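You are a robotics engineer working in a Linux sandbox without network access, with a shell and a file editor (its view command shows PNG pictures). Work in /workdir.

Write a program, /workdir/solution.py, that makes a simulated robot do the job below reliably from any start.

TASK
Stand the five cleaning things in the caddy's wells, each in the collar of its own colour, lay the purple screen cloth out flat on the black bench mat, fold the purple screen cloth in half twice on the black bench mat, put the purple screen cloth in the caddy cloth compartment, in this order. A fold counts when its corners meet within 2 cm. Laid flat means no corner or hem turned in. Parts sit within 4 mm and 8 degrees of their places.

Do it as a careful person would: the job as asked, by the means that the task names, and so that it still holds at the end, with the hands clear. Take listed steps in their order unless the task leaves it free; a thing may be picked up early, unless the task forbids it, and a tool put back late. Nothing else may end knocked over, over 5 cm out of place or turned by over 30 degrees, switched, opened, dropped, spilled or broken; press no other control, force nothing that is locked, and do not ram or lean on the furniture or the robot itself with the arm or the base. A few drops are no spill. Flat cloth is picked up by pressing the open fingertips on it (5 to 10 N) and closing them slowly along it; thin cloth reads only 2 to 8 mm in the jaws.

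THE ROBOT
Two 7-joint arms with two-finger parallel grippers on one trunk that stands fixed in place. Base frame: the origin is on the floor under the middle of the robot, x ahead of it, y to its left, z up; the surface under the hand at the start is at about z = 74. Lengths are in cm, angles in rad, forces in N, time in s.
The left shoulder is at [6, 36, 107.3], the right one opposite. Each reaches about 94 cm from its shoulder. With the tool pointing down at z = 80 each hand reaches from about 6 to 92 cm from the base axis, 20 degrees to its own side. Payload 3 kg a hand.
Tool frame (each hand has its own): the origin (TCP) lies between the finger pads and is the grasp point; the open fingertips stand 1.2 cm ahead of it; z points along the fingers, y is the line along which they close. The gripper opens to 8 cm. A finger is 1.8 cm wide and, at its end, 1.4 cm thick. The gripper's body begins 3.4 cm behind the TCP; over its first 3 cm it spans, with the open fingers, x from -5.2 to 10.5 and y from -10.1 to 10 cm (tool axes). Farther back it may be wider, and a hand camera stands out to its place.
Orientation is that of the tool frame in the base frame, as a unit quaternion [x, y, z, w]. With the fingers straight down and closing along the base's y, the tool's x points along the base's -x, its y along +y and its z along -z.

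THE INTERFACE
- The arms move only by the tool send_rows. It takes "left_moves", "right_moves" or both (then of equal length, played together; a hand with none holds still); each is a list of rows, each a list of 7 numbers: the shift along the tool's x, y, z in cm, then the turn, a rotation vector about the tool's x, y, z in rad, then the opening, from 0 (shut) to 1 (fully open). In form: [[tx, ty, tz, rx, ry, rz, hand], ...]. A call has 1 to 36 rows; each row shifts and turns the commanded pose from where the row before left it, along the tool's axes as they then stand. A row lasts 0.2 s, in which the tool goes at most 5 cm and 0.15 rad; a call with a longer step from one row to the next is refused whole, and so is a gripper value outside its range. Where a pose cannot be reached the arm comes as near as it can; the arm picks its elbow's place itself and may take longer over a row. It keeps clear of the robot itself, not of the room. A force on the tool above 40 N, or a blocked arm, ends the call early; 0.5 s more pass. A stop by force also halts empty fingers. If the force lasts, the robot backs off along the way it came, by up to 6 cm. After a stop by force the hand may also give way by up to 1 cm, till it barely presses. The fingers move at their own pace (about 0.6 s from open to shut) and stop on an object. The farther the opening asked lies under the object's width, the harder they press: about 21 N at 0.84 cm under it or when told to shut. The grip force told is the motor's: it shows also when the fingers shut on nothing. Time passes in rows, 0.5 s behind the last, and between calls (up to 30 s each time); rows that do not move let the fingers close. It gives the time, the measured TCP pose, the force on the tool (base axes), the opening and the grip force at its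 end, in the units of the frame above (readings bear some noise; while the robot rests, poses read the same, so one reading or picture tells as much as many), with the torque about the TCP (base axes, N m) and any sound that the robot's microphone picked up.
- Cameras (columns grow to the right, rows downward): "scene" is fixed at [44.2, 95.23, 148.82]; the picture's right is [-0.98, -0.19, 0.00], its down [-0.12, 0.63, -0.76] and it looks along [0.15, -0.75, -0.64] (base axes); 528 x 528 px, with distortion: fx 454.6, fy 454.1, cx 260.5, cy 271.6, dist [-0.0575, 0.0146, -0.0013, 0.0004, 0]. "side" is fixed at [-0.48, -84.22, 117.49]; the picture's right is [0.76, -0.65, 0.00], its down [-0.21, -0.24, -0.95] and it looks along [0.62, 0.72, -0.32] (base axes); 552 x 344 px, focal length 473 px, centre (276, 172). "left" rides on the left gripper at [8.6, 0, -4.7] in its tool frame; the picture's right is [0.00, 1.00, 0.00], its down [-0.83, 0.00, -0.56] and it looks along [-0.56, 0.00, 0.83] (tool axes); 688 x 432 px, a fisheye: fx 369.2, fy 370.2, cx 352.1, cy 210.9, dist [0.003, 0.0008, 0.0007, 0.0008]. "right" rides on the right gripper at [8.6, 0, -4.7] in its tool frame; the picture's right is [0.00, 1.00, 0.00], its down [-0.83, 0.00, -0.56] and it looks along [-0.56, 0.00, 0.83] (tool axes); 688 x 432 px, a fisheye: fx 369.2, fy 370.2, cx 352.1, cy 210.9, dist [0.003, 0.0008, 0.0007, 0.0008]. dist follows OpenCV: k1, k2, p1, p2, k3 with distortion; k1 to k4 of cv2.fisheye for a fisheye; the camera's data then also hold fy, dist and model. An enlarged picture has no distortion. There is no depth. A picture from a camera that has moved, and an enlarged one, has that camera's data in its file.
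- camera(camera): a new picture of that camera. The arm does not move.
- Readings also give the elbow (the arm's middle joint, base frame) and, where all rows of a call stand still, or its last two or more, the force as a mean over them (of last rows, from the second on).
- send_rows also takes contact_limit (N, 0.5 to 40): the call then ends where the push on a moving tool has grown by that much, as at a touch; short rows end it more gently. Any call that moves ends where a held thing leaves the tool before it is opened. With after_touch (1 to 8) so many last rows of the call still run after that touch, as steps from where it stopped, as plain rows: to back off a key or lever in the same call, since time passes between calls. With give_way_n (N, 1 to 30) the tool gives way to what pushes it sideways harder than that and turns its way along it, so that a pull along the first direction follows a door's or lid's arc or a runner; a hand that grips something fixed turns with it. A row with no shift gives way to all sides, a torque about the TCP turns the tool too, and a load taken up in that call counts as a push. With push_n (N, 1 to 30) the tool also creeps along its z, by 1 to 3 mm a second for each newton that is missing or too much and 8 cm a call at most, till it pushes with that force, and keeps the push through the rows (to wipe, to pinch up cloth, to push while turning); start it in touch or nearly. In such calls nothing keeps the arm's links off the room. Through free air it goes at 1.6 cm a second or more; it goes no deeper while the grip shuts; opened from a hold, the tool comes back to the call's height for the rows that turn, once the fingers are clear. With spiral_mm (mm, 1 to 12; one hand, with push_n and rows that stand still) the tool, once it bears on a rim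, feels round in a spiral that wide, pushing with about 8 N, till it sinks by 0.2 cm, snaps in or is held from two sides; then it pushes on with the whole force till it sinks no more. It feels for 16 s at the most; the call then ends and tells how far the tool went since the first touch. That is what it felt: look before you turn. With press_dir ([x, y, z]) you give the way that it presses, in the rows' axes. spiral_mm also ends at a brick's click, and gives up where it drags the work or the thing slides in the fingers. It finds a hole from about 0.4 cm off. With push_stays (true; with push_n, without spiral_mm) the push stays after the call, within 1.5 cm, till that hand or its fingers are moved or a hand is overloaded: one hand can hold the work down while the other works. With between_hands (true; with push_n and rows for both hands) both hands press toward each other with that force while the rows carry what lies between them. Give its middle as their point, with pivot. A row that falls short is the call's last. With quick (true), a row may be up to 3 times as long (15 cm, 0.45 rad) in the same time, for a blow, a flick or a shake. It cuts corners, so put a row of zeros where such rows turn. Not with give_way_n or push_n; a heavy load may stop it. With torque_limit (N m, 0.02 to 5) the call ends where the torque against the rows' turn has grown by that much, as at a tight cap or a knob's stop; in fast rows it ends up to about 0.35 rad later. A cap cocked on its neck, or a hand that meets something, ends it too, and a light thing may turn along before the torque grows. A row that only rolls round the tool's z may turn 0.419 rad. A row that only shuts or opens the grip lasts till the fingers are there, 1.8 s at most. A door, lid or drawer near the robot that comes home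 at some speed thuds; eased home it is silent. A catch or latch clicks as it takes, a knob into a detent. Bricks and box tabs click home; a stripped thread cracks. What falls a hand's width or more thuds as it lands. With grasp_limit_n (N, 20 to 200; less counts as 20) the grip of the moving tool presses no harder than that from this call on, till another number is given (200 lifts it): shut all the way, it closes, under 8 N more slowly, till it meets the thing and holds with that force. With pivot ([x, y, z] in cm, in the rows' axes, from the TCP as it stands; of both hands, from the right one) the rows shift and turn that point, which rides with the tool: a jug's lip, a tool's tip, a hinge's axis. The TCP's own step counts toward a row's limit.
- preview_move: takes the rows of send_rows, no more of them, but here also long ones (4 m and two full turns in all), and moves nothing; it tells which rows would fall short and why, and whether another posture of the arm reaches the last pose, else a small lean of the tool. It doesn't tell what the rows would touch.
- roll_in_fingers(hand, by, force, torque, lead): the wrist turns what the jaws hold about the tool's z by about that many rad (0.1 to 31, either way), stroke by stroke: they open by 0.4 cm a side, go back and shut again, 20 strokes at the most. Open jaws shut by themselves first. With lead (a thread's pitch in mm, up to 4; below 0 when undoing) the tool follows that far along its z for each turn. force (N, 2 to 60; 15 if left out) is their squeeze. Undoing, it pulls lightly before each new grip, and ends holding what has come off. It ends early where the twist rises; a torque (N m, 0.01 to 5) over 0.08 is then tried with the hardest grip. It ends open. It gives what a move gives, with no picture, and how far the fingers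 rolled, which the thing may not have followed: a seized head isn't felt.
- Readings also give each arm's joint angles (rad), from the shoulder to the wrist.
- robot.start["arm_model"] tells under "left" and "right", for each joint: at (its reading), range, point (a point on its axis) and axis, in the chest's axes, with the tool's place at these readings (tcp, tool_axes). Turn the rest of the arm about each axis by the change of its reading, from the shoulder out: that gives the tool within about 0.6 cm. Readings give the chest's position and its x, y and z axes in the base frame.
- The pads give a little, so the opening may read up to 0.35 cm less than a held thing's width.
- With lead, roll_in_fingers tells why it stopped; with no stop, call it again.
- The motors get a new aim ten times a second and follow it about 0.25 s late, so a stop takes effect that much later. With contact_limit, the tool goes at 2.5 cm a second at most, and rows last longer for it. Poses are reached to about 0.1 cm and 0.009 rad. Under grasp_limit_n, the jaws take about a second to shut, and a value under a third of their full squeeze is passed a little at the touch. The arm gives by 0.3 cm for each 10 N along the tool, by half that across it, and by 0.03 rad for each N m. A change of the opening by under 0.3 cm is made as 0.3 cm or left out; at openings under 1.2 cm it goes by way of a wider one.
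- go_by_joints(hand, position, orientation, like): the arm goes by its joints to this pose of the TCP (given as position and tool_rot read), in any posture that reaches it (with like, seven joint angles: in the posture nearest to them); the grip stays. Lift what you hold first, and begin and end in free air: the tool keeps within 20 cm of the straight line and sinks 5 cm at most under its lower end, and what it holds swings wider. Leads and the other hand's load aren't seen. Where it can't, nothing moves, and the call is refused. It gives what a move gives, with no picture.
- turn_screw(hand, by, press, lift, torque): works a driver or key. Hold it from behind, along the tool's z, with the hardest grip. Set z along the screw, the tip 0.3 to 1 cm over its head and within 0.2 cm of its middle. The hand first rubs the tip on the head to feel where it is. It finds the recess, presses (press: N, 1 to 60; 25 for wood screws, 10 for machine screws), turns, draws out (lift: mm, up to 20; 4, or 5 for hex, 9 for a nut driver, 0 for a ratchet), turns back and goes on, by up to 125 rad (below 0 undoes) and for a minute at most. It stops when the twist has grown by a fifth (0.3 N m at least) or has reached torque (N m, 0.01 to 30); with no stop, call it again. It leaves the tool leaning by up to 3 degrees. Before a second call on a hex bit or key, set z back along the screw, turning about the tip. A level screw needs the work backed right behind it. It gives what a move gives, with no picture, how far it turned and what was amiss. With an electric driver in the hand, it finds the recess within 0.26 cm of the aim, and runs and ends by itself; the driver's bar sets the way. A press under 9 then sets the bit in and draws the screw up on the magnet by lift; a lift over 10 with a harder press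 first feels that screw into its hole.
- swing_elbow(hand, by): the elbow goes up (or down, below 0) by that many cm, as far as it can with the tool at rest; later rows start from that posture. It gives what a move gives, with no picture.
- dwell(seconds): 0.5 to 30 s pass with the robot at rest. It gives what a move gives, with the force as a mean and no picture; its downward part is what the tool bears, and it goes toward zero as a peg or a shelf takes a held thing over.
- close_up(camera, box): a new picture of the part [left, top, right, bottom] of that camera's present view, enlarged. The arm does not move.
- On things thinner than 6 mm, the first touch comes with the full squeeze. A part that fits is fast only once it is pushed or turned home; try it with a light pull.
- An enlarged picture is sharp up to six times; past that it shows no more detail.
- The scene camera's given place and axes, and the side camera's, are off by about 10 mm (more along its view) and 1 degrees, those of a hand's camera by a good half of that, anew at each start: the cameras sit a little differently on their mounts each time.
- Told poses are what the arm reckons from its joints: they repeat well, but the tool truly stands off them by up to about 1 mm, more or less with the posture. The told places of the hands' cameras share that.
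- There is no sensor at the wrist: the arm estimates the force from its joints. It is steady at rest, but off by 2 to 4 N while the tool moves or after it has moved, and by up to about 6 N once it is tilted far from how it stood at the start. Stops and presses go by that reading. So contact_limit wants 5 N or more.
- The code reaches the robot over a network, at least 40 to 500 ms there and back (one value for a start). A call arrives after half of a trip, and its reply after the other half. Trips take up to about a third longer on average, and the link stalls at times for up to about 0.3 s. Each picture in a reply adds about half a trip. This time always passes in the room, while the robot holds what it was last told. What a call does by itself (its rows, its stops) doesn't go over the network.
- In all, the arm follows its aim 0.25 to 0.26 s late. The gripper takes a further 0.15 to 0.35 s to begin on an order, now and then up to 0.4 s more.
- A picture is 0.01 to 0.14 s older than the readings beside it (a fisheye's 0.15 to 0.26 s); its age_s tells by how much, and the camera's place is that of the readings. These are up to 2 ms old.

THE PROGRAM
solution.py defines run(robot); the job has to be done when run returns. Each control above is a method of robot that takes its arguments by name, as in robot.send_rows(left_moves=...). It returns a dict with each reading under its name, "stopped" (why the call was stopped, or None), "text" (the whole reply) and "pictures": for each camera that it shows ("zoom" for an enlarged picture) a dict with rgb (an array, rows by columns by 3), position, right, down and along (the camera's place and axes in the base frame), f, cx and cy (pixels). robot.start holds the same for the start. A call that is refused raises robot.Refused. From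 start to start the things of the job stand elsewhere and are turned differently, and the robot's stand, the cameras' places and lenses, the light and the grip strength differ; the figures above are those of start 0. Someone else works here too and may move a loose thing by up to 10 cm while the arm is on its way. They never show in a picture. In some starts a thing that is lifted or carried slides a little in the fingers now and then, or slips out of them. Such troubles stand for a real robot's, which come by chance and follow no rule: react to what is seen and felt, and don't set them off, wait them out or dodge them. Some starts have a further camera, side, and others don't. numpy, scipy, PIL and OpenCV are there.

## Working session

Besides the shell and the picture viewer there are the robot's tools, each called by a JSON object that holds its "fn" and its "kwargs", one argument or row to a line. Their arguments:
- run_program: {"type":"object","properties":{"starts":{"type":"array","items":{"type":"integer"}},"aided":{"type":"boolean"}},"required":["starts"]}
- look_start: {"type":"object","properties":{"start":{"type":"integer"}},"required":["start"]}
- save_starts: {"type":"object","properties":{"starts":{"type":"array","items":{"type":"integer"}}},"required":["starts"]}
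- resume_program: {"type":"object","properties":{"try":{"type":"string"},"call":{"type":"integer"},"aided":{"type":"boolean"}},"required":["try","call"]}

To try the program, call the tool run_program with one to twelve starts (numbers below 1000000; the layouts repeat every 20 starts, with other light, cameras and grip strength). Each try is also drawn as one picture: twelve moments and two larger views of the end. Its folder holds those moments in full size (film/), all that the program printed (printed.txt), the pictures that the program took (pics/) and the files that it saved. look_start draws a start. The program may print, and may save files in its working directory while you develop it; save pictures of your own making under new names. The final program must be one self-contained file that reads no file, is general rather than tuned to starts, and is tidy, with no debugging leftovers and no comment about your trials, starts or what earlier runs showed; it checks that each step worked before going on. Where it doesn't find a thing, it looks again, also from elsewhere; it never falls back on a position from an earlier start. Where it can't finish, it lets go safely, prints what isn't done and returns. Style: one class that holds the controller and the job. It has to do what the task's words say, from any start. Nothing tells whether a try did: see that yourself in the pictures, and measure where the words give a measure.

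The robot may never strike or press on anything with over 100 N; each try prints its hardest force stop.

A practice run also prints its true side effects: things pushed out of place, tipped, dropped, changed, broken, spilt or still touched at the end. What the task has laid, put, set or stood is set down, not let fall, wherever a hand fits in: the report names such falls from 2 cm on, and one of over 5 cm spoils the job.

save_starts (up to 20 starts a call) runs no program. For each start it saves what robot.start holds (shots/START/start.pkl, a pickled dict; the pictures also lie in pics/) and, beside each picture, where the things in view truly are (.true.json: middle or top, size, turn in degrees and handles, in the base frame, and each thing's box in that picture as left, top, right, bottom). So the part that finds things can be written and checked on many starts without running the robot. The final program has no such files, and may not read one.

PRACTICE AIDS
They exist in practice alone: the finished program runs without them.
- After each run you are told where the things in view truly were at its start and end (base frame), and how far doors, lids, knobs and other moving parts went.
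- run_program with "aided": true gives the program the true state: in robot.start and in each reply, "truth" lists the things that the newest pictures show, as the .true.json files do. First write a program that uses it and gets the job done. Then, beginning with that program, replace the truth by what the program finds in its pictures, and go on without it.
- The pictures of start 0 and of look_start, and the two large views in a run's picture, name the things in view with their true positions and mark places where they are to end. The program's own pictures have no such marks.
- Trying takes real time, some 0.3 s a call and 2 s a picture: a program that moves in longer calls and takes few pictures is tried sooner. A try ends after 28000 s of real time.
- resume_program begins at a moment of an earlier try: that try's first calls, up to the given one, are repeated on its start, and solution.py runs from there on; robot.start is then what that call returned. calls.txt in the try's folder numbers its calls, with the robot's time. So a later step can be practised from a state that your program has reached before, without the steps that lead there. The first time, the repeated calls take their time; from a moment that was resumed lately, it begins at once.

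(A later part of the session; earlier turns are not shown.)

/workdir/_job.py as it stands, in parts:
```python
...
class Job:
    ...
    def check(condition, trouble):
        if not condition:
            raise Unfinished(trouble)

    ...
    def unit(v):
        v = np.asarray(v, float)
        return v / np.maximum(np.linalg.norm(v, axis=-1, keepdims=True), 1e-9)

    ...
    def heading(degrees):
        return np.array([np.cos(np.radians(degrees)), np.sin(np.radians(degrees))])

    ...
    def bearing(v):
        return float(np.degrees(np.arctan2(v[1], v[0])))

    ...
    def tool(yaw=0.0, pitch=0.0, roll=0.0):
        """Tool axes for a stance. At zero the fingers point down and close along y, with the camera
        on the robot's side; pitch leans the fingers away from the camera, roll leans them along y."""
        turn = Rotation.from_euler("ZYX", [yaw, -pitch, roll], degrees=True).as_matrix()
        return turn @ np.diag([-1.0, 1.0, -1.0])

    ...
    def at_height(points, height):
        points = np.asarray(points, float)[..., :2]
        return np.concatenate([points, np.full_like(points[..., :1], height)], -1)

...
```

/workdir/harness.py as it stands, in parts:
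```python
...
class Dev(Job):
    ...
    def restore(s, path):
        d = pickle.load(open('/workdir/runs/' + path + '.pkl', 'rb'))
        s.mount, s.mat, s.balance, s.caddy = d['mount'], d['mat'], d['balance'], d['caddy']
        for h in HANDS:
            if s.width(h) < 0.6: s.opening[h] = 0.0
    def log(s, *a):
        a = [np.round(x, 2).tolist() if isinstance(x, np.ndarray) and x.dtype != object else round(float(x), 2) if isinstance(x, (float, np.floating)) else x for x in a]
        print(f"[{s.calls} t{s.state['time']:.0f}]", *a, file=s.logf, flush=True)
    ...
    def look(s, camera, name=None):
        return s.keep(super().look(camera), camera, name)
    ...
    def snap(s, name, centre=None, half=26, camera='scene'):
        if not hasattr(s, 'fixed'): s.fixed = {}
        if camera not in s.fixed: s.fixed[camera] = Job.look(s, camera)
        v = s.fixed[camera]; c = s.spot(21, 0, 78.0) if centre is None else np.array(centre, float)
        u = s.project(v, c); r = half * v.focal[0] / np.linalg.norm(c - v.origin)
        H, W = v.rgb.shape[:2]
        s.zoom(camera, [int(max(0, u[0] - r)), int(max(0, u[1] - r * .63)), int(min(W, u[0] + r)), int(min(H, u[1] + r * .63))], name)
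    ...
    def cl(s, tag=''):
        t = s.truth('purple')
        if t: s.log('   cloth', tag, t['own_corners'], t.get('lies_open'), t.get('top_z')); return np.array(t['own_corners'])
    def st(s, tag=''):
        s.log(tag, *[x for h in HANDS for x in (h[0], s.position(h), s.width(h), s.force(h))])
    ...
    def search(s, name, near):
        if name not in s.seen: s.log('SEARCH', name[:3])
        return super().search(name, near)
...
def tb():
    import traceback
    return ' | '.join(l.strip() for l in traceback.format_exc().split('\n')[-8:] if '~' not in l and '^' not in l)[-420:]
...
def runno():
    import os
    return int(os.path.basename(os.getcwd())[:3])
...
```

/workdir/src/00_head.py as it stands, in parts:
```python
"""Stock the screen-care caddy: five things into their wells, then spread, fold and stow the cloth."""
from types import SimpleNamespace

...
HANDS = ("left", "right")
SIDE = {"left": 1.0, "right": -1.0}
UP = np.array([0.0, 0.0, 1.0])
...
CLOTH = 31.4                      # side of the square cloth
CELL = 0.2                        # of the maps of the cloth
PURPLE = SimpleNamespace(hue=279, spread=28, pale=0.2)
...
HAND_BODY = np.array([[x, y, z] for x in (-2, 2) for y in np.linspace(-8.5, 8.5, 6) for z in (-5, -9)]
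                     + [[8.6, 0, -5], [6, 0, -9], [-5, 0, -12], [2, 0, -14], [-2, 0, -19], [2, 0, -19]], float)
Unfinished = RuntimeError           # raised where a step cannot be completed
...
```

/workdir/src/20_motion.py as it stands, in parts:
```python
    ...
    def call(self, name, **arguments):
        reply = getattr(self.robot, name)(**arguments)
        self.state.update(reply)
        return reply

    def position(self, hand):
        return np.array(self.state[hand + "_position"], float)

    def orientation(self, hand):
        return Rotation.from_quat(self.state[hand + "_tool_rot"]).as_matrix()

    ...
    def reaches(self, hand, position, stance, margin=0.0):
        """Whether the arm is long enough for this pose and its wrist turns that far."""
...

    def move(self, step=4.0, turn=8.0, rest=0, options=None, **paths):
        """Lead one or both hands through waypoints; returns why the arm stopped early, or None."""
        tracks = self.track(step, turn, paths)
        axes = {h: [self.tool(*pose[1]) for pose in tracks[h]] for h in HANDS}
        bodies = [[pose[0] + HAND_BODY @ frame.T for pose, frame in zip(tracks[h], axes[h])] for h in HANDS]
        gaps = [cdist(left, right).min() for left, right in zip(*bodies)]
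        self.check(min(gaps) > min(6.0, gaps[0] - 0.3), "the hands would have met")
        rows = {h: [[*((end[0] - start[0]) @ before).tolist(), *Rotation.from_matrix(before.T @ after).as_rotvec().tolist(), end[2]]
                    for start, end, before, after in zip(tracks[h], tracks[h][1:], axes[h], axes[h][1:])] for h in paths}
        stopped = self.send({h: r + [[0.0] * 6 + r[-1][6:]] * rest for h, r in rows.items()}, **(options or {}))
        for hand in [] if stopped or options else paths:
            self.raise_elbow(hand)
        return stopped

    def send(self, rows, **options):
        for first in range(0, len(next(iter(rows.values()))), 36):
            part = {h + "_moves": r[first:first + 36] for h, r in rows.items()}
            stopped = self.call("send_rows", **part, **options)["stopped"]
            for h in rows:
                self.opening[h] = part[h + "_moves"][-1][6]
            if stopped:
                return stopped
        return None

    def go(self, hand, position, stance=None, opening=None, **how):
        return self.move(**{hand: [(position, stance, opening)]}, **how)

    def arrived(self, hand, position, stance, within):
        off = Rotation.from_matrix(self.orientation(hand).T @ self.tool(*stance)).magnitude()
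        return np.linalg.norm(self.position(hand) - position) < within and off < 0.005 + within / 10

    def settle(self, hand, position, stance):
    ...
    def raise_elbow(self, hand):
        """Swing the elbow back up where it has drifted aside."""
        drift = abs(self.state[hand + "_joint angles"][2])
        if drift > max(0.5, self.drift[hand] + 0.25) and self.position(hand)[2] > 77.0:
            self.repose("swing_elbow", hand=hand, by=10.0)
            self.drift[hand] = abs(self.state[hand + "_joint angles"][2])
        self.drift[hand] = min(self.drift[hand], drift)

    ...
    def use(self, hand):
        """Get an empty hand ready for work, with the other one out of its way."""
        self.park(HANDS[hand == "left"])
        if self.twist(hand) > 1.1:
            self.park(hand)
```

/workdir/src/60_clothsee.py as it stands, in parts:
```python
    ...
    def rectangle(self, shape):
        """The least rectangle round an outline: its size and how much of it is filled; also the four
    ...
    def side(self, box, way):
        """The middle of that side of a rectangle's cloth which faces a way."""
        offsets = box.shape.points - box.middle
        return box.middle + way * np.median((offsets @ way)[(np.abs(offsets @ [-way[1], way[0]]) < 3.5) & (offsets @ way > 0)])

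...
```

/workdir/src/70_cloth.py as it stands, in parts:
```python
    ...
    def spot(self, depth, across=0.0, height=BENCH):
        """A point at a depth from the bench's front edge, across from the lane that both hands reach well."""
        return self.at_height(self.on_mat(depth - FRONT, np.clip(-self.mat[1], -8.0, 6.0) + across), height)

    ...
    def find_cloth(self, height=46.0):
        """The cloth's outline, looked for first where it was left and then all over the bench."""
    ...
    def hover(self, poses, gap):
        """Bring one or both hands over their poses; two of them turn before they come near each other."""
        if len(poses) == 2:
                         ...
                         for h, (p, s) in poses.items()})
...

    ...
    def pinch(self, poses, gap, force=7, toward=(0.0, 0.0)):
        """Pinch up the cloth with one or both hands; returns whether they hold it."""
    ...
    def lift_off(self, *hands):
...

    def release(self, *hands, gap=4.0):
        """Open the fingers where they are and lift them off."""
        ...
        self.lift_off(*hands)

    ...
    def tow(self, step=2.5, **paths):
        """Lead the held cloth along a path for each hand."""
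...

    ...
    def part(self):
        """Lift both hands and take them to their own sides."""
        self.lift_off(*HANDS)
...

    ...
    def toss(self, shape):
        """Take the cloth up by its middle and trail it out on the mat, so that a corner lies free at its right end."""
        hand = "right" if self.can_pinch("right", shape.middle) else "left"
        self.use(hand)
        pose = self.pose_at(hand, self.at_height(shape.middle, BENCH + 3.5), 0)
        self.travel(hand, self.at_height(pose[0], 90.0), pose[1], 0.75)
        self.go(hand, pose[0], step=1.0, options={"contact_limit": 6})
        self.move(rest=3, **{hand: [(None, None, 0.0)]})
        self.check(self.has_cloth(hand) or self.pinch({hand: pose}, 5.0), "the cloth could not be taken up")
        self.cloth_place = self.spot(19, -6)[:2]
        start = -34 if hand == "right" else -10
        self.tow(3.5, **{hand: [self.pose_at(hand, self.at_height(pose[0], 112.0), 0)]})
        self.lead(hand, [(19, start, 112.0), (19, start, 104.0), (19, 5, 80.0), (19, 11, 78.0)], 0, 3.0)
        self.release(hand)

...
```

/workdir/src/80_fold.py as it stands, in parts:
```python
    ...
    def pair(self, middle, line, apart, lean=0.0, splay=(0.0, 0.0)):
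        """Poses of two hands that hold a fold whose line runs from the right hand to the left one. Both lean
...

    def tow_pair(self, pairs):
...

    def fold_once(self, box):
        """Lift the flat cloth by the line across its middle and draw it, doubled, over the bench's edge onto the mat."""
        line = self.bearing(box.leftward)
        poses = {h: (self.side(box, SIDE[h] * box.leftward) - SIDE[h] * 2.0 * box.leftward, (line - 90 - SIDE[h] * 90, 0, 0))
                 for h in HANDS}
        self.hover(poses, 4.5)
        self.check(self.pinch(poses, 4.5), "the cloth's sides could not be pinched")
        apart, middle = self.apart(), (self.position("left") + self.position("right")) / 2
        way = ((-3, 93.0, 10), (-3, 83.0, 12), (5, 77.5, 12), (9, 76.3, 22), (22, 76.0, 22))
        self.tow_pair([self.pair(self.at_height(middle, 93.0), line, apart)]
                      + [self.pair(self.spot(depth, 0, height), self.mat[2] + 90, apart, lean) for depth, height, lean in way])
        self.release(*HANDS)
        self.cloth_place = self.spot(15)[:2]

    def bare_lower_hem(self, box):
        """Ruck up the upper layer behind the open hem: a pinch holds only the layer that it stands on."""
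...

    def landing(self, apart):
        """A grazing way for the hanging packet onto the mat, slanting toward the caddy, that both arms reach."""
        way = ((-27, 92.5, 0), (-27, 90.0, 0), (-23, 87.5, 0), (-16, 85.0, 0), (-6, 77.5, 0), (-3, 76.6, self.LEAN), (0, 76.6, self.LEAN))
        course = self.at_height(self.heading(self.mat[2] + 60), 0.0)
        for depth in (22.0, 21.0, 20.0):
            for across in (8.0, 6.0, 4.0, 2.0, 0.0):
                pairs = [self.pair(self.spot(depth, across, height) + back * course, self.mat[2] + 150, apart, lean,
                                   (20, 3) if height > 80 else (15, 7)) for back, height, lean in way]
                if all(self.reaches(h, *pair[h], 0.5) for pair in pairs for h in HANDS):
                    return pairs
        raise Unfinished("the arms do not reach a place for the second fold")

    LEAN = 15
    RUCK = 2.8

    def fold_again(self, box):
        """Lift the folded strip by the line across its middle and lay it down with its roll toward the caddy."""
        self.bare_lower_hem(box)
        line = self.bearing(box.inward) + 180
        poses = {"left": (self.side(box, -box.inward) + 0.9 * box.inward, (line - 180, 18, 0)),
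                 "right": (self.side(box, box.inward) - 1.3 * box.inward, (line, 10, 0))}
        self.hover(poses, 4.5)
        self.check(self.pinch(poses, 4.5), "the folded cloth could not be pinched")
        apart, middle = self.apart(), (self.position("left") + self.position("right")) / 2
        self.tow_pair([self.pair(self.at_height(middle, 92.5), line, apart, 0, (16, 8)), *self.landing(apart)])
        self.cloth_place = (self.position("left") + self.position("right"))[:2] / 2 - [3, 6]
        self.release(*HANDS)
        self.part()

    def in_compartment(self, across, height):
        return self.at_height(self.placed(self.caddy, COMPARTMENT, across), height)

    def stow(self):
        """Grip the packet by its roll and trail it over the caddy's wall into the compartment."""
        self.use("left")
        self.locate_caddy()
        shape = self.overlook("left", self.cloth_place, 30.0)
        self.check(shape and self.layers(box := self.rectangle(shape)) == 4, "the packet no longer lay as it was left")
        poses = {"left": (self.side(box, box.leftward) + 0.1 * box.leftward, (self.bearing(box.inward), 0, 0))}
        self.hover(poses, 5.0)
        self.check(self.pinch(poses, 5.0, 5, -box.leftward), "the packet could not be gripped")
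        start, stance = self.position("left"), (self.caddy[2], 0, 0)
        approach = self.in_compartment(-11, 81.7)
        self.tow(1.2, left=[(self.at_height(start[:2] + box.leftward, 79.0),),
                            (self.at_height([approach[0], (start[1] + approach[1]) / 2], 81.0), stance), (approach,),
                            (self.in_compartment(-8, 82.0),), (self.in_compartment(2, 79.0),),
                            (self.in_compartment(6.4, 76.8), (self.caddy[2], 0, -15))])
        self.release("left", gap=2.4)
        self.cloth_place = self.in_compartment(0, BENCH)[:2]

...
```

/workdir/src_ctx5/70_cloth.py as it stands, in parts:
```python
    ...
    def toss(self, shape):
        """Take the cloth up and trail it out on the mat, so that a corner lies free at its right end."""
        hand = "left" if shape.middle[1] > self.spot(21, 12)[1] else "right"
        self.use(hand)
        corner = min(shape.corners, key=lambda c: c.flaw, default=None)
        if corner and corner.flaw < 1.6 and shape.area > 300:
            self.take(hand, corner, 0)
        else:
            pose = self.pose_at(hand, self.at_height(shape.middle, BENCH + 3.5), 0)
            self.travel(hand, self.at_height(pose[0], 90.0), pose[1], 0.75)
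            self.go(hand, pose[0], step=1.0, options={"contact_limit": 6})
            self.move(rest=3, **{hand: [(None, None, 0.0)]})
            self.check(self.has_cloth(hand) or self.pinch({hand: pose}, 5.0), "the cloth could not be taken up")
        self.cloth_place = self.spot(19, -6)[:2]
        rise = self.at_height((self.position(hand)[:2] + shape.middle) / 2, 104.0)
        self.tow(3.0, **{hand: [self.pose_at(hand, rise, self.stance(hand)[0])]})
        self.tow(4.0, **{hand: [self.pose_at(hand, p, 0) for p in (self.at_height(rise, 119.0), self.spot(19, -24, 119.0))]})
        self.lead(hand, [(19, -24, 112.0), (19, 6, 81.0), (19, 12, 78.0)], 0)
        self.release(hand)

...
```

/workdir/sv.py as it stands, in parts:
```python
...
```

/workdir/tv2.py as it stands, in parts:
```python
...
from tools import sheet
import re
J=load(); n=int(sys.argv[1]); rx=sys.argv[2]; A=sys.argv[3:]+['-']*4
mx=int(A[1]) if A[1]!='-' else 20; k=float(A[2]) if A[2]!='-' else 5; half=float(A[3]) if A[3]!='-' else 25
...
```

View /workdir/v/a.png

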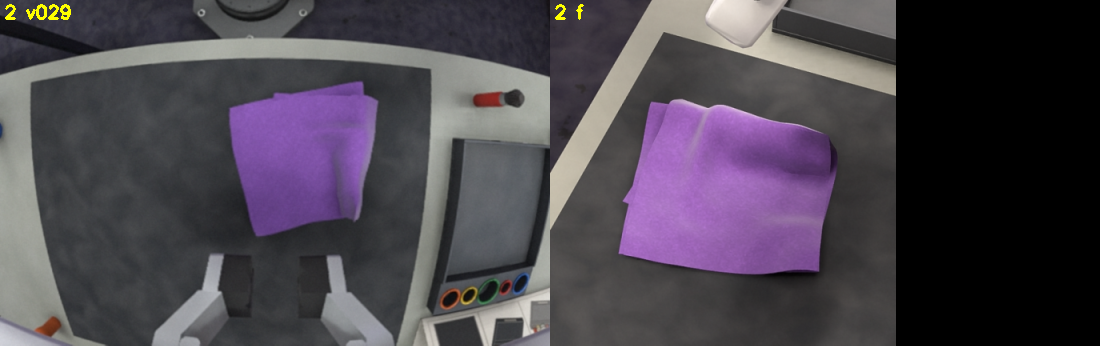

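```bash
cd /workdir && python3 - <<'EOF'
def sub(f, a, b):
    s=open(f).read(); assert s.count(a)==1, (f,a,s.count(a)); open(f,'w').write(s.replace(a,b))
f='src/80_fold.py'
sub(f,'self.pair(self.at_height(middle, 92.5), line, apart, 0, (16, 8))','self.pair(self.at_height(middle, 92.5), self.mat[2] + 150, apart, 0, (18, 8))')
sub(f,'if all(self.reaches(h, *pair[h], 0.5)','if all(self.reaches(h, *pair[h], 1.5)')
sub(f,'''        self.release(*HANDS)
        self.part()
''','''        self.withdraw()
        self.part()
''')
sub(f,'''        self.release(*HANDS)
        self.cloth_place = self.spot(15)[:2]''','''        self.withdraw()
        self.cloth_place = self.spot(15)[:2]''')
sub(f,'''    def fold_once(''','''    def withdraw(self):
        """Let go of a fold and draw the fingers out along it before they are lifted, so that they take nothing along."""
        line = self.unit(self.position("left") - self.position("right"))
        self.move(rest=3, **{h: [(None, None, 3.0 / 8)] for h in HANDS})
        self.move(step=1.0, **{h: [(self.position(h) + SIDE[h] * 3.5 * line + UP,)] for h in HANDS})
        self.lift_off(*HANDS)

    def fold_once(''')
EOF
cat > exp2.py <<'EOF'
def rollgrab(j, box, go=10, lean=-15, gap=5.0, inset=0.1):
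    poses = {"left": (j.side(box, box.leftward) + inset * box.leftward, (j.bearing(box.inward), 0, 0))}
    j.use('left'); j.hover(poses, gap)
    j.check(j.pinch(poses, gap, 5, -box.leftward), "no grip")
    p = j.position('left')[:2]
    j.tow(1.2, left=[(j.at_height(p + box.leftward, 78.5),), (j.at_height(p + [0, go], 76.6), (0, 0, lean))])
    j.release('left', gap=2.4); return p + [0, go - 7]
def wd(s):
    c = (s.position('left') + s.position('right')) / 2 - [3, 5, 0]
    s.st('end'); s.snap('w0', c, 14); s.look('left', 'l0'); s.cl()
    line = s.unit(s.position("left") - s.position("right"))
    s.move(rest=3, **{h: [(None, None, 3.0 / 8)] for h in HANDS}); s.st('open'); s.look('left', 'l1'); s.cl()
    s.move(step=1.0, **{h: [(s.position(h) + SIDE[h] * 3.5 * line + UP,)] for h in HANDS}); s.look('left', 'l2'); s.cl()
    s.lift_off(*HANDS); s.snap('w1', c, 14); s.cl()
Dev.withdraw = wd
def run(robot):
    j = Dev(robot); j.restore('015_start2/a6'); n = runno() - 44
    j.LEAN = (15, 0, -12)[n]
    try:
        j.cloth_place = j.spot(15)[:2]
        j.fold_again(j.rectangle(j.find_cloth(34)))
        box = j.rectangle(j.find_cloth(34)); j.snap('f', j.at_height(box.middle, 75), 14)
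        j.stow(); box = j.rectangle(j.find_cloth(34))
    except Exception: j.log(tb())
EOF
python3 dev.py exp2.py
```

```text
(no output)
```

{"fn": "resume_program", "kwargs": {
  "try": "033_start2",
  "call": 94,
  "aided": true
}}

```text
start 2: the program ran to its end; ended at 314 s after 53 calls; force stops 0; side effects: none; picture: runs/044_start2/film.png
truly, at the start (base frame, cm): blue screen spray middle [50.7, -37.6, 79.5], turned -101.0 degrees; red screen brush middle [47.1, 37.7, 78.5], turned -71.0 degrees; green polish jar middle [51.1, 57.5, 76.9], turned -166.0 degrees; yellow swab tube middle [52.6, -44.4, 78.0], turned 46.0 degrees; orange dust blower middle [86.7, -31.6, 79.2], turned -87.0 degrees; purple screen cloth middle [60.8, -35.6, 76.1], its own corners [[55.7, -24.7, 75.7], [60.4, -33.3, 74.1], [66.3, -41.8, 74.1], [66.5, -28.1, 74.2]], 23% lying open; black bench mat top [66.4, 1.0, 74.0], turned -90.0 degrees; caddy cloth compartment top [62.6, 43.5, 74.5], turned 90.0 degrees; screen care caddy middle [65.2, 43.5, 75.5], turned -90.0 degrees
truly, at the end (base frame, cm): blue screen spray middle [50.7, -37.6, 79.5], turned -101.0 degrees; red screen brush middle [47.1, 37.7, 78.5], turned -71.0 degrees; green polish jar middle [51.1, 57.5, 76.9], turned -166.0 degrees; yellow swab tube middle [52.6, -44.4, 78.0], turned 46.0 degrees; orange dust blower middle [86.7, -31.6, 79.2], turned -87.0 degrees; purple screen cloth middle [62.3, 42.9, 74.8], its own corners [[54.6, 35.2, 74.8], [55.1, 35.8, 74.9], [55.0, 35.7, 74.6], [55.2, 35.4, 74.7]], 26% lying open; black bench mat top [66.4, 1.0, 74.0], turned -90.0 degrees; caddy cloth compartment top [62.6, 43.5, 74.5], turned 90.0 degrees; screen care caddy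 middle [65.2, 43.5, 75.5], turned -90.0 degrees; caddy leaflet middle [89.6, 54.0, 87.3], turned -90.0 degrees; grey replacement remote middle [53.7, 65.5, 74.9], turned 2.0 degrees; red tape gun middle [61.0, 76.1, 76.9], turned 0.0 degrees
```

```bash
cd /workdir; cat runs/044*/log.txt | cut -c1-220; python3 sv.py 44 l0,l1,l2,w0,w1,f 0.7
```

```text
[2 t216] BOX 2 at [56.4, 0.3] size [16.2, 32.2] fill 0.96 gaps [0.5, 0.5, 0.2, 0.3] | open 0.52 top 74.7 d [0.2, 0.4, 31.2, 31.4, 31.4, 31.6] z 74.2
[19 t256] NOTE ['left hand out of reach, approached as far as the arm can: row 27 (row 27: the arm would meet the other arm; short by 1.0 cm and 0.0 rad)']
[21 t263] end l [55.58, 2.22, 82.17] 0.22 [1.8, -0.5, 1.3] r [66.56, -5.23, 82.03] 0.18 [-3.0, 1.0, -1.0]
[24 t263]    cloth  [[48.5, -7.1, 74.1], [49.3, -6.6, 74.3], [50.1, -6.2, 74.1], [49.7, -7.4, 74.1]] 0.21 82.8
[25 t265] open l [55.54, 2.32, 82.19] 3.02 [0.7, 2.0, 1.1] r [66.68, -5.2, 82.04] 2.98 [-1.2, 0.1, -1.3]
[26 t265]    cloth  [[48.5, -7.1, 74.2], [49.3, -6.7, 74.3], [50.1, -6.3, 74.1], [49.7, -7.4, 74.2]] 0.27 75.7
[28 t266]    cloth  [[48.5, -7.1, 74.2], [49.3, -6.7, 74.3], [50.1, -6.3, 74.1], [49.7, -7.4, 74.2]] 0.27 75.7
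[30 t268]    cloth  [[48.5, -7.1, 74.2], [49.3, -6.7, 74.3], [50.1, -6.3, 74.1], [49.7, -7.4, 74.2]] 0.27 75.7
[32 t270] FOLD_AGAIN done
[35 t277] BOX 4 at [59.7, -4.8] size [16.9, 16.9] fill 0.95 gaps [0.5, 0.3, 0.3, 0.6] | open 0.27 top 75.7 d [0.8, 0.9, 0.9, 1.2, 1.2, 1.8] z 74.3
[35 t277]    rel [[-0.0, 0.3], [0.4, 1.0], [0.9, 1.8], [1.2, 0.6]]
[41 t287] BOX 4 at [59.9, -4.8] size [16.8, 17.0] fill 0.95 gaps [0.6, 0.4, 0.4, 0.6] | open 0.27 top 75.7 d [0.8, 0.9, 0.9, 1.2, 1.2, 1.8] z 74.3
[41 t287]    rel [[-0.2, 0.3], [0.3, 1.0], [0.8, 1.8], [1.0, 0.7]]
[51 t312] STOW done
[53 t314] BOX 4 at [62.7, 43.0] size [16.4, 16.8] fill 0.96 gaps [0.3, 0.3, 0.1, 0.3] | open 0.26 top 75.9 d [0.3, 0.4, 0.5, 0.6, 0.7, 0.8] z 74.9
[53 t314]    rel [[0.1, 0.3], [0.6, 0.9], [0.5, 0.8], [0.7, 0.5]]
```

View /workdir/v/a.png

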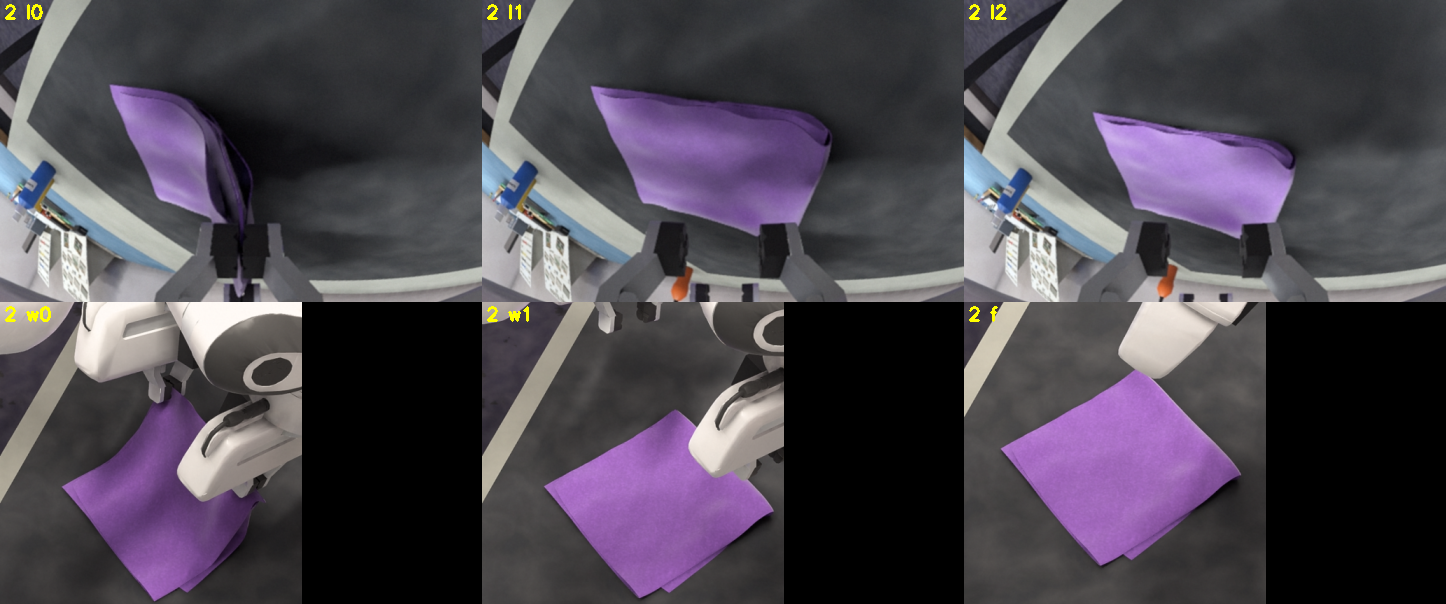

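```bash
cd /workdir
python3 - <<'EOF'
def sub(f, a, b):
    s=open(f).read(); assert s.count(a)==1, (f,a,s.count(a)); open(f,'w').write(s.replace(a,b))
def cut(f, a, b, new):
    s=open(f).read(); i=s.index(a); k=s.index(b,i) if b else len(s); open(f,'w').write(s[:i]+new+s[k:])
m='src/20_motion.py'
cut(m,'    def move(','    def go(','''    def move(self, step=4.0, turn=8.0, rest=0, options=None, **paths):
        """Lead one or both hands through waypoints; returns why the arm stopped early, or None."""
        tracks = {h: [(position, self.tool(*stance), opening) for position, stance, opening in track + track[-1:] * rest]
                  for h, track in self.track(step, turn, paths).items()}
        gaps = [cdist(*(position + HAND_BODY @ axes.T for position, axes, _ in poses)).min() for poses in zip(*tracks.values())]
        self.check(min(gaps) > min(6.0, gaps[0] - 0.3), "the hands would have met")
        done, misses = 0, 0
        while done < len(gaps) - 1:
            rows = {h: self.rows(h, tracks[h][done + 1:done + 37]) for h in paths}
            if misses > 4 or any(np.linalg.norm(r[0][:3]) > 4.95 or np.linalg.norm(r[0][3:6]) > 0.149 for r in rows.values()):
                return "out of reach"
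            if self.send(rows, **(options or {})):
                return self.state["stopped"]
            short = re.search(r"out of reach.*?row (\\d+)", self.state["text"])
            done, misses = done + (int(short[1]) if short else 36), misses + bool(short)
        for hand in [] if options else paths:
            self.raise_elbow(hand)
        return None

    def rows(self, hand, poses):
        """The rows that take a hand from where it is through poses (position, axes, opening)."""
        starts = [(self.position(hand), self.orientation(hand)), *poses]
        return [[*((position - start[0]) @ start[1]).tolist(), *Rotation.from_matrix(start[1].T @ axes).as_rotvec().tolist(), opening]
                for start, (position, axes, opening) in zip(starts, poses)]

    def send(self, rows, **options):
        """Play rows for one or both hands; returns why they were stopped, or None."""
        self.opening.update({h: r[-1][6] for h, r in rows.items()})
        return self.call("send_rows", **{h + "_moves": r for h, r in rows.items()}, **options)["stopped"]

''')
sub(m,'def move(self, step=4.0, turn=8.0,','def move(self, step=3.8, turn=7.0,')
sub('src/00_head.py','from types import','import re\nfrom types import')
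f='src/80_fold.py'
cut(f,'    def landing(','    def in_compartment','''    def landing(self, apart):
        """A grazing way for the hanging packet onto the mat, slanting toward the caddy, that both arms reach."""
        way = ((-27, 92.5, 0), (-27, 90.0, 0), (-23, 87.5, 0), (-16, 85.0, 0), (-6, 77.5, 0), (-3, 76.6, self.LEAN), (0, 76.6, self.LEAN))
        course = self.mat[2] + SLANT
        for depth in (25.0, 23.0, 21.5):
            for across in (7.0, 5.0, 3.0, 1.0, -1.0):
                pairs = [self.pair(self.spot(depth, across, height) + back * self.at_height(self.heading(course), 0.0),
                                   course + 90, apart, lean, (12, 12)) for back, height, lean in way]
                if all(self.reaches(h, *pair[h], 1.5) for pair in pairs for h in HANDS):
                    return pairs
        raise Unfinished("the arms do not reach a place for the second fold")

    LEAN = 15
    RUCK = 2.8

    def fold_again(self, box):
        """Lift the folded strip by the line across its middle and lay it down with its roll toward the caddy."""
        self.bare_lower_hem(box)
        line = self.bearing(box.inward)
        poses = {"left": (self.side(box, box.inward) - 1.3 * box.inward, (line - 180, 10, 0)),
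                 "right": (self.side(box, -box.inward) + 0.9 * box.inward, (line, 18, 0))}
        self.hover(poses, 4.5)
        self.check(self.pinch(poses, 4.5), "the folded cloth could not be pinched")
        apart, middle = self.apart(), (self.position("left") + self.position("right")) / 2
        turning = [self.pair(self.at_height(middle, 92.5), turned, apart, 0, (10, 15)) for turned in np.linspace(line + 10, 130, 13)]
        self.tow_pair(turning + self.landing(apart))
        self.cloth_place = (self.position("left") + self.position("right"))[:2] / 2 - 6 * self.heading(SLANT)
        self.withdraw()
        self.part()

''')
sub(f,'''        poses = {"left": (self.side(box, box.leftward) + 0.1 * box.leftward, (self.bearing(box.inward), 0, 0))}
        self.hover(poses, 5.0)
        self.check(self.pinch(poses, 5.0, 5, -box.leftward), "the packet could not be gripped")''','''        roll = max(box.inward, box.leftward, key=lambda way: way @ self.heading(self.mat[2] + SLANT))
        poses = {"left": (self.side(box, roll) + 0.1 * roll, (self.bearing(roll) - 90, 0, 0))}
        self.hover(poses, 5.0)
        self.check(self.pinch(poses, 5.0, 5, -roll), "the packet could not be gripped")''')
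sub(f,'start[:2] + box.leftward, 79.0','start[:2] + roll, 79.0')
sub('src/00_head.py','CELL = 0.2 ','SLANT = 53.0                      # heading in which the twice folded cloth is laid on the mat\nCELL = 0.2 ')
sub('src/70_cloth.py','self.tow(3.5, **','self.tow(3.0, **')
EOF
grep -n "step=4\|step=3\.[5-9]\|turn=" src/*.py | cut -c1-120
cat > exp2.py <<'EOF'
def run(robot):
    j = Dev(robot); j.restore('015_start2/a6'); n = runno() - 45
    j.LEAN = (15, -10)[n]
    try:
        j.cloth_place = j.spot(15)[:2]
        j.fold_again(j.rectangle(j.find_cloth(34)))
        box = j.rectangle(j.find_cloth(34)); j.snap('f', j.at_height(box.middle, 75), 14)
        j.stow(); box = j.rectangle(j.find_cloth(34))
    except Exception: j.log(tb())
EOF
python3 dev.py exp2.py
```

```text
src/20_motion.py:59:    def move(self, step=3.8, turn=7.0, rest=0, options=None, **paths):
src/50_stock.py:170:                   or self.move(step=2.5, turn=6.0, rest=1, **{hand: [*path, (self.hand_for(held, ro
```

{"fn": "resume_program", "kwargs": {
  "try": "033_start2",
  "call": 94,
  "aided": true
}}

```text
start 2: the program ran to its end; ended at 293 s after 36 calls; force stops 0; side effects: none; picture: runs/045_start2/film.png
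truly, at the start (base frame, cm): blue screen spray middle [50.7, -37.6, 79.5], turned -101.0 degrees; red screen brush middle [47.1, 37.7, 78.5], turned -71.0 degrees; green polish jar middle [51.1, 57.5, 76.9], turned -166.0 degrees; yellow swab tube middle [52.6, -44.4, 78.0], turned 46.0 degrees; orange dust blower middle [86.7, -31.6, 79.2], turned -87.0 degrees; purple screen cloth middle [60.8, -35.6, 76.1], its own corners [[55.7, -24.7, 75.7], [60.4, -33.3, 74.1], [66.3, -41.8, 74.1], [66.5, -28.1, 74.2]], 23% lying open; black bench mat top [66.4, 1.0, 74.0], turned -90.0 degrees; caddy cloth compartment top [62.6, 43.5, 74.5], turned 90.0 degrees; screen care caddy middle [65.2, 43.5, 75.5], turned -90.0 degrees
truly, at the end (base frame, cm): blue screen spray middle [50.7, -37.6, 79.5], turned -101.0 degrees; red screen brush middle [47.1, 37.7, 78.5], turned -71.0 degrees; green polish jar middle [51.1, 57.5, 76.9], turned -166.0 degrees; yellow swab tube middle [52.6, -44.4, 78.0], turned 46.0 degrees; orange dust blower middle [86.7, -31.6, 79.2], turned -87.0 degrees; purple screen cloth middle [58.3, -4.1, 74.4], its own corners [[59.2, -14.2, 74.1], [59.5, -13.1, 74.1], [60.0, -14.8, 74.2], [60.0, -15.2, 74.1]], 27% lying open; black bench mat top [66.4, 1.0, 74.0], turned -90.0 degrees; caddy cloth compartment top [62.6, 43.5, 74.5], turned 90.0 degrees
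```

{"fn": "resume_program", "kwargs": {
  "try": "033_start2",
  "call": 94,
  "aided": true
}}

```text
start 2: the program ran to its end; ended at 294 s after 36 calls; force stops 0; side effects: none; picture: runs/046_start2/film.png
truly, at the start (base frame, cm): blue screen spray middle [50.7, -37.6, 79.5], turned -101.0 degrees; red screen brush middle [47.1, 37.7, 78.5], turned -71.0 degrees; green polish jar middle [51.1, 57.5, 76.9], turned -166.0 degrees; yellow swab tube middle [52.6, -44.4, 78.0], turned 46.0 degrees; orange dust blower middle [86.7, -31.6, 79.2], turned -87.0 degrees; purple screen cloth middle [60.8, -35.6, 76.1], its own corners [[55.7, -24.7, 75.7], [60.4, -33.3, 74.1], [66.3, -41.8, 74.1], [66.5, -28.1, 74.2]], 23% lying open; black bench mat top [66.4, 1.0, 74.0], turned -90.0 degrees; caddy cloth compartment top [62.6, 43.5, 74.5], turned 90.0 degrees; screen care caddy middle [65.2, 43.5, 75.5], turned -90.0 degrees
truly, at the end (base frame, cm): blue screen spray middle [50.7, -37.6, 79.5], turned -101.0 degrees; red screen brush middle [47.1, 37.7, 78.5], turned -71.0 degrees; green polish jar middle [51.1, 57.5, 76.9], turned -166.0 degrees; yellow swab tube middle [52.6, -44.4, 78.0], turned 46.0 degrees; orange dust blower middle [86.7, -31.6, 79.2], turned -87.0 degrees; purple screen cloth middle [62.4, 2.5, 74.4], its own corners [[63.5, -7.8, 74.1], [64.1, -6.3, 74.1], [64.0, -8.3, 74.1], [63.5, -8.3, 74.1]], 26% lying open; black bench mat top [66.4, 1.0, 74.0], turned -90.0 degrees; caddy cloth compartment top [62.6, 43.5, 74.5], turned 90.0 degrees
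```

```bash
cd /workdir; cat runs/04[56]*/log.txt | cut -c1-220
```

```text
[2 t216] BOX 2 at [56.4, 0.3] size [16.2, 32.3] fill 0.96 gaps [0.5, 0.5, 0.2, 0.3] | open 0.52 top 74.7 d [0.2, 0.4, 31.2, 31.4, 31.4, 31.6] z 74.2
[26 t275] FOLD_AGAIN done
[29 t283] BOX 0 at [58.1, -3.8] size [17.4, 16.7] fill 0.92 gaps [1.1, 1.0, 0.3, 0.5] | open 0.27 top 76.3 d [0.4, 1.0, 1.1, 1.3, 1.8, 2.2] z 74.2
[29 t283]    rel [[15.6, 0.6], [15.2, 1.7], [16.6, 0.6], [16.9, 0.3]]
[36 t292] BOX 0 at [58.2, -3.8] size [17.5, 16.7] fill 0.92 gaps [1.2, 1.1, 0.3, 0.6] | open 0.27 top 76.3 d [0.4, 1.0, 1.1, 1.3, 1.8, 2.2] z 74.2
[36 t292]    rel [[15.6, 0.6], [15.2, 1.6], [16.6, 0.6], [16.8, 0.2]]
[36 t292] TROUBLE the packet no longer lay as it was left
[36 t292] File "solution.py", line 1476, in _check | Job.check(condition, trouble) | File "solution.py", line 87, in check | raise Unfinished(trouble) | RuntimeError: the packet no longer lay as it was left | 
[2 t216] BOX 2 at [56.4, 0.3] size [16.2, 32.2] fill 0.96 gaps [0.5, 0.5, 0.2, 0.3] | open 0.52 top 74.7 d [0.2, 0.4, 31.2, 31.4, 31.4, 31.6] z 74.2
[25 t275] FOLD_AGAIN done
[29 t284] BOX 0 at [62.4, 2.8] size [16.7, 16.8] fill 0.92 gaps [1.2, 0.7, 0.2, 0.6] | open 0.26 top 76.7 d [0.5, 0.5, 0.7, 1.6, 2.0, 2.1] z 74.1
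[29 t284]    rel [[15.7, 0.8], [15.3, 2.3], [16.4, 0.7], [16.0, 0.4]]
[36 t294] BOX 0 at [62.5, 2.8] size [16.7, 16.9] fill 0.92 gaps [1.2, 0.7, 0.1, 0.7] | open 0.26 top 76.7 d [0.5, 0.5, 0.7, 1.6, 2.0, 2.1] z 74.1
[36 t294]    rel [[15.7, 0.7], [15.3, 2.3], [16.4, 0.7], [16.1, 0.3]]
[36 t294] TROUBLE the packet no longer lay as it was left
[36 t294] File "solution.py", line 1476, in _check | Job.check(condition, trouble) | File "solution.py", line 87, in check | raise Unfinished(trouble) | RuntimeError: the packet no longer lay as it was left | 
```

```bash
cd /workdir && ls && wc -l src/*.py
```

```text
__pycache__
_job.py
after.py
base.py
dev.py
exp1.py
exp2.py
exp3.py
exp4.py
exp_prepA.py
exp_spread.py
harness.py
harness_ctx4.py
lg.sh
pics
runs
shots
solution.py
src
src_ctx4
src_ctx5
start0
sv.py
t1.py
tools.py
tv.py
tv2.py
v
   81 src/00_head.py
   45 src/10_geom.py
  145 src/20_motion.py
  173 src/30_camera.py
  173 src/40_things.py
  254 src/50_stock.py
  100 src/60_clothsee.py
  251 src/70_cloth.py
  141 src/80_fold.py
 1363 total
```

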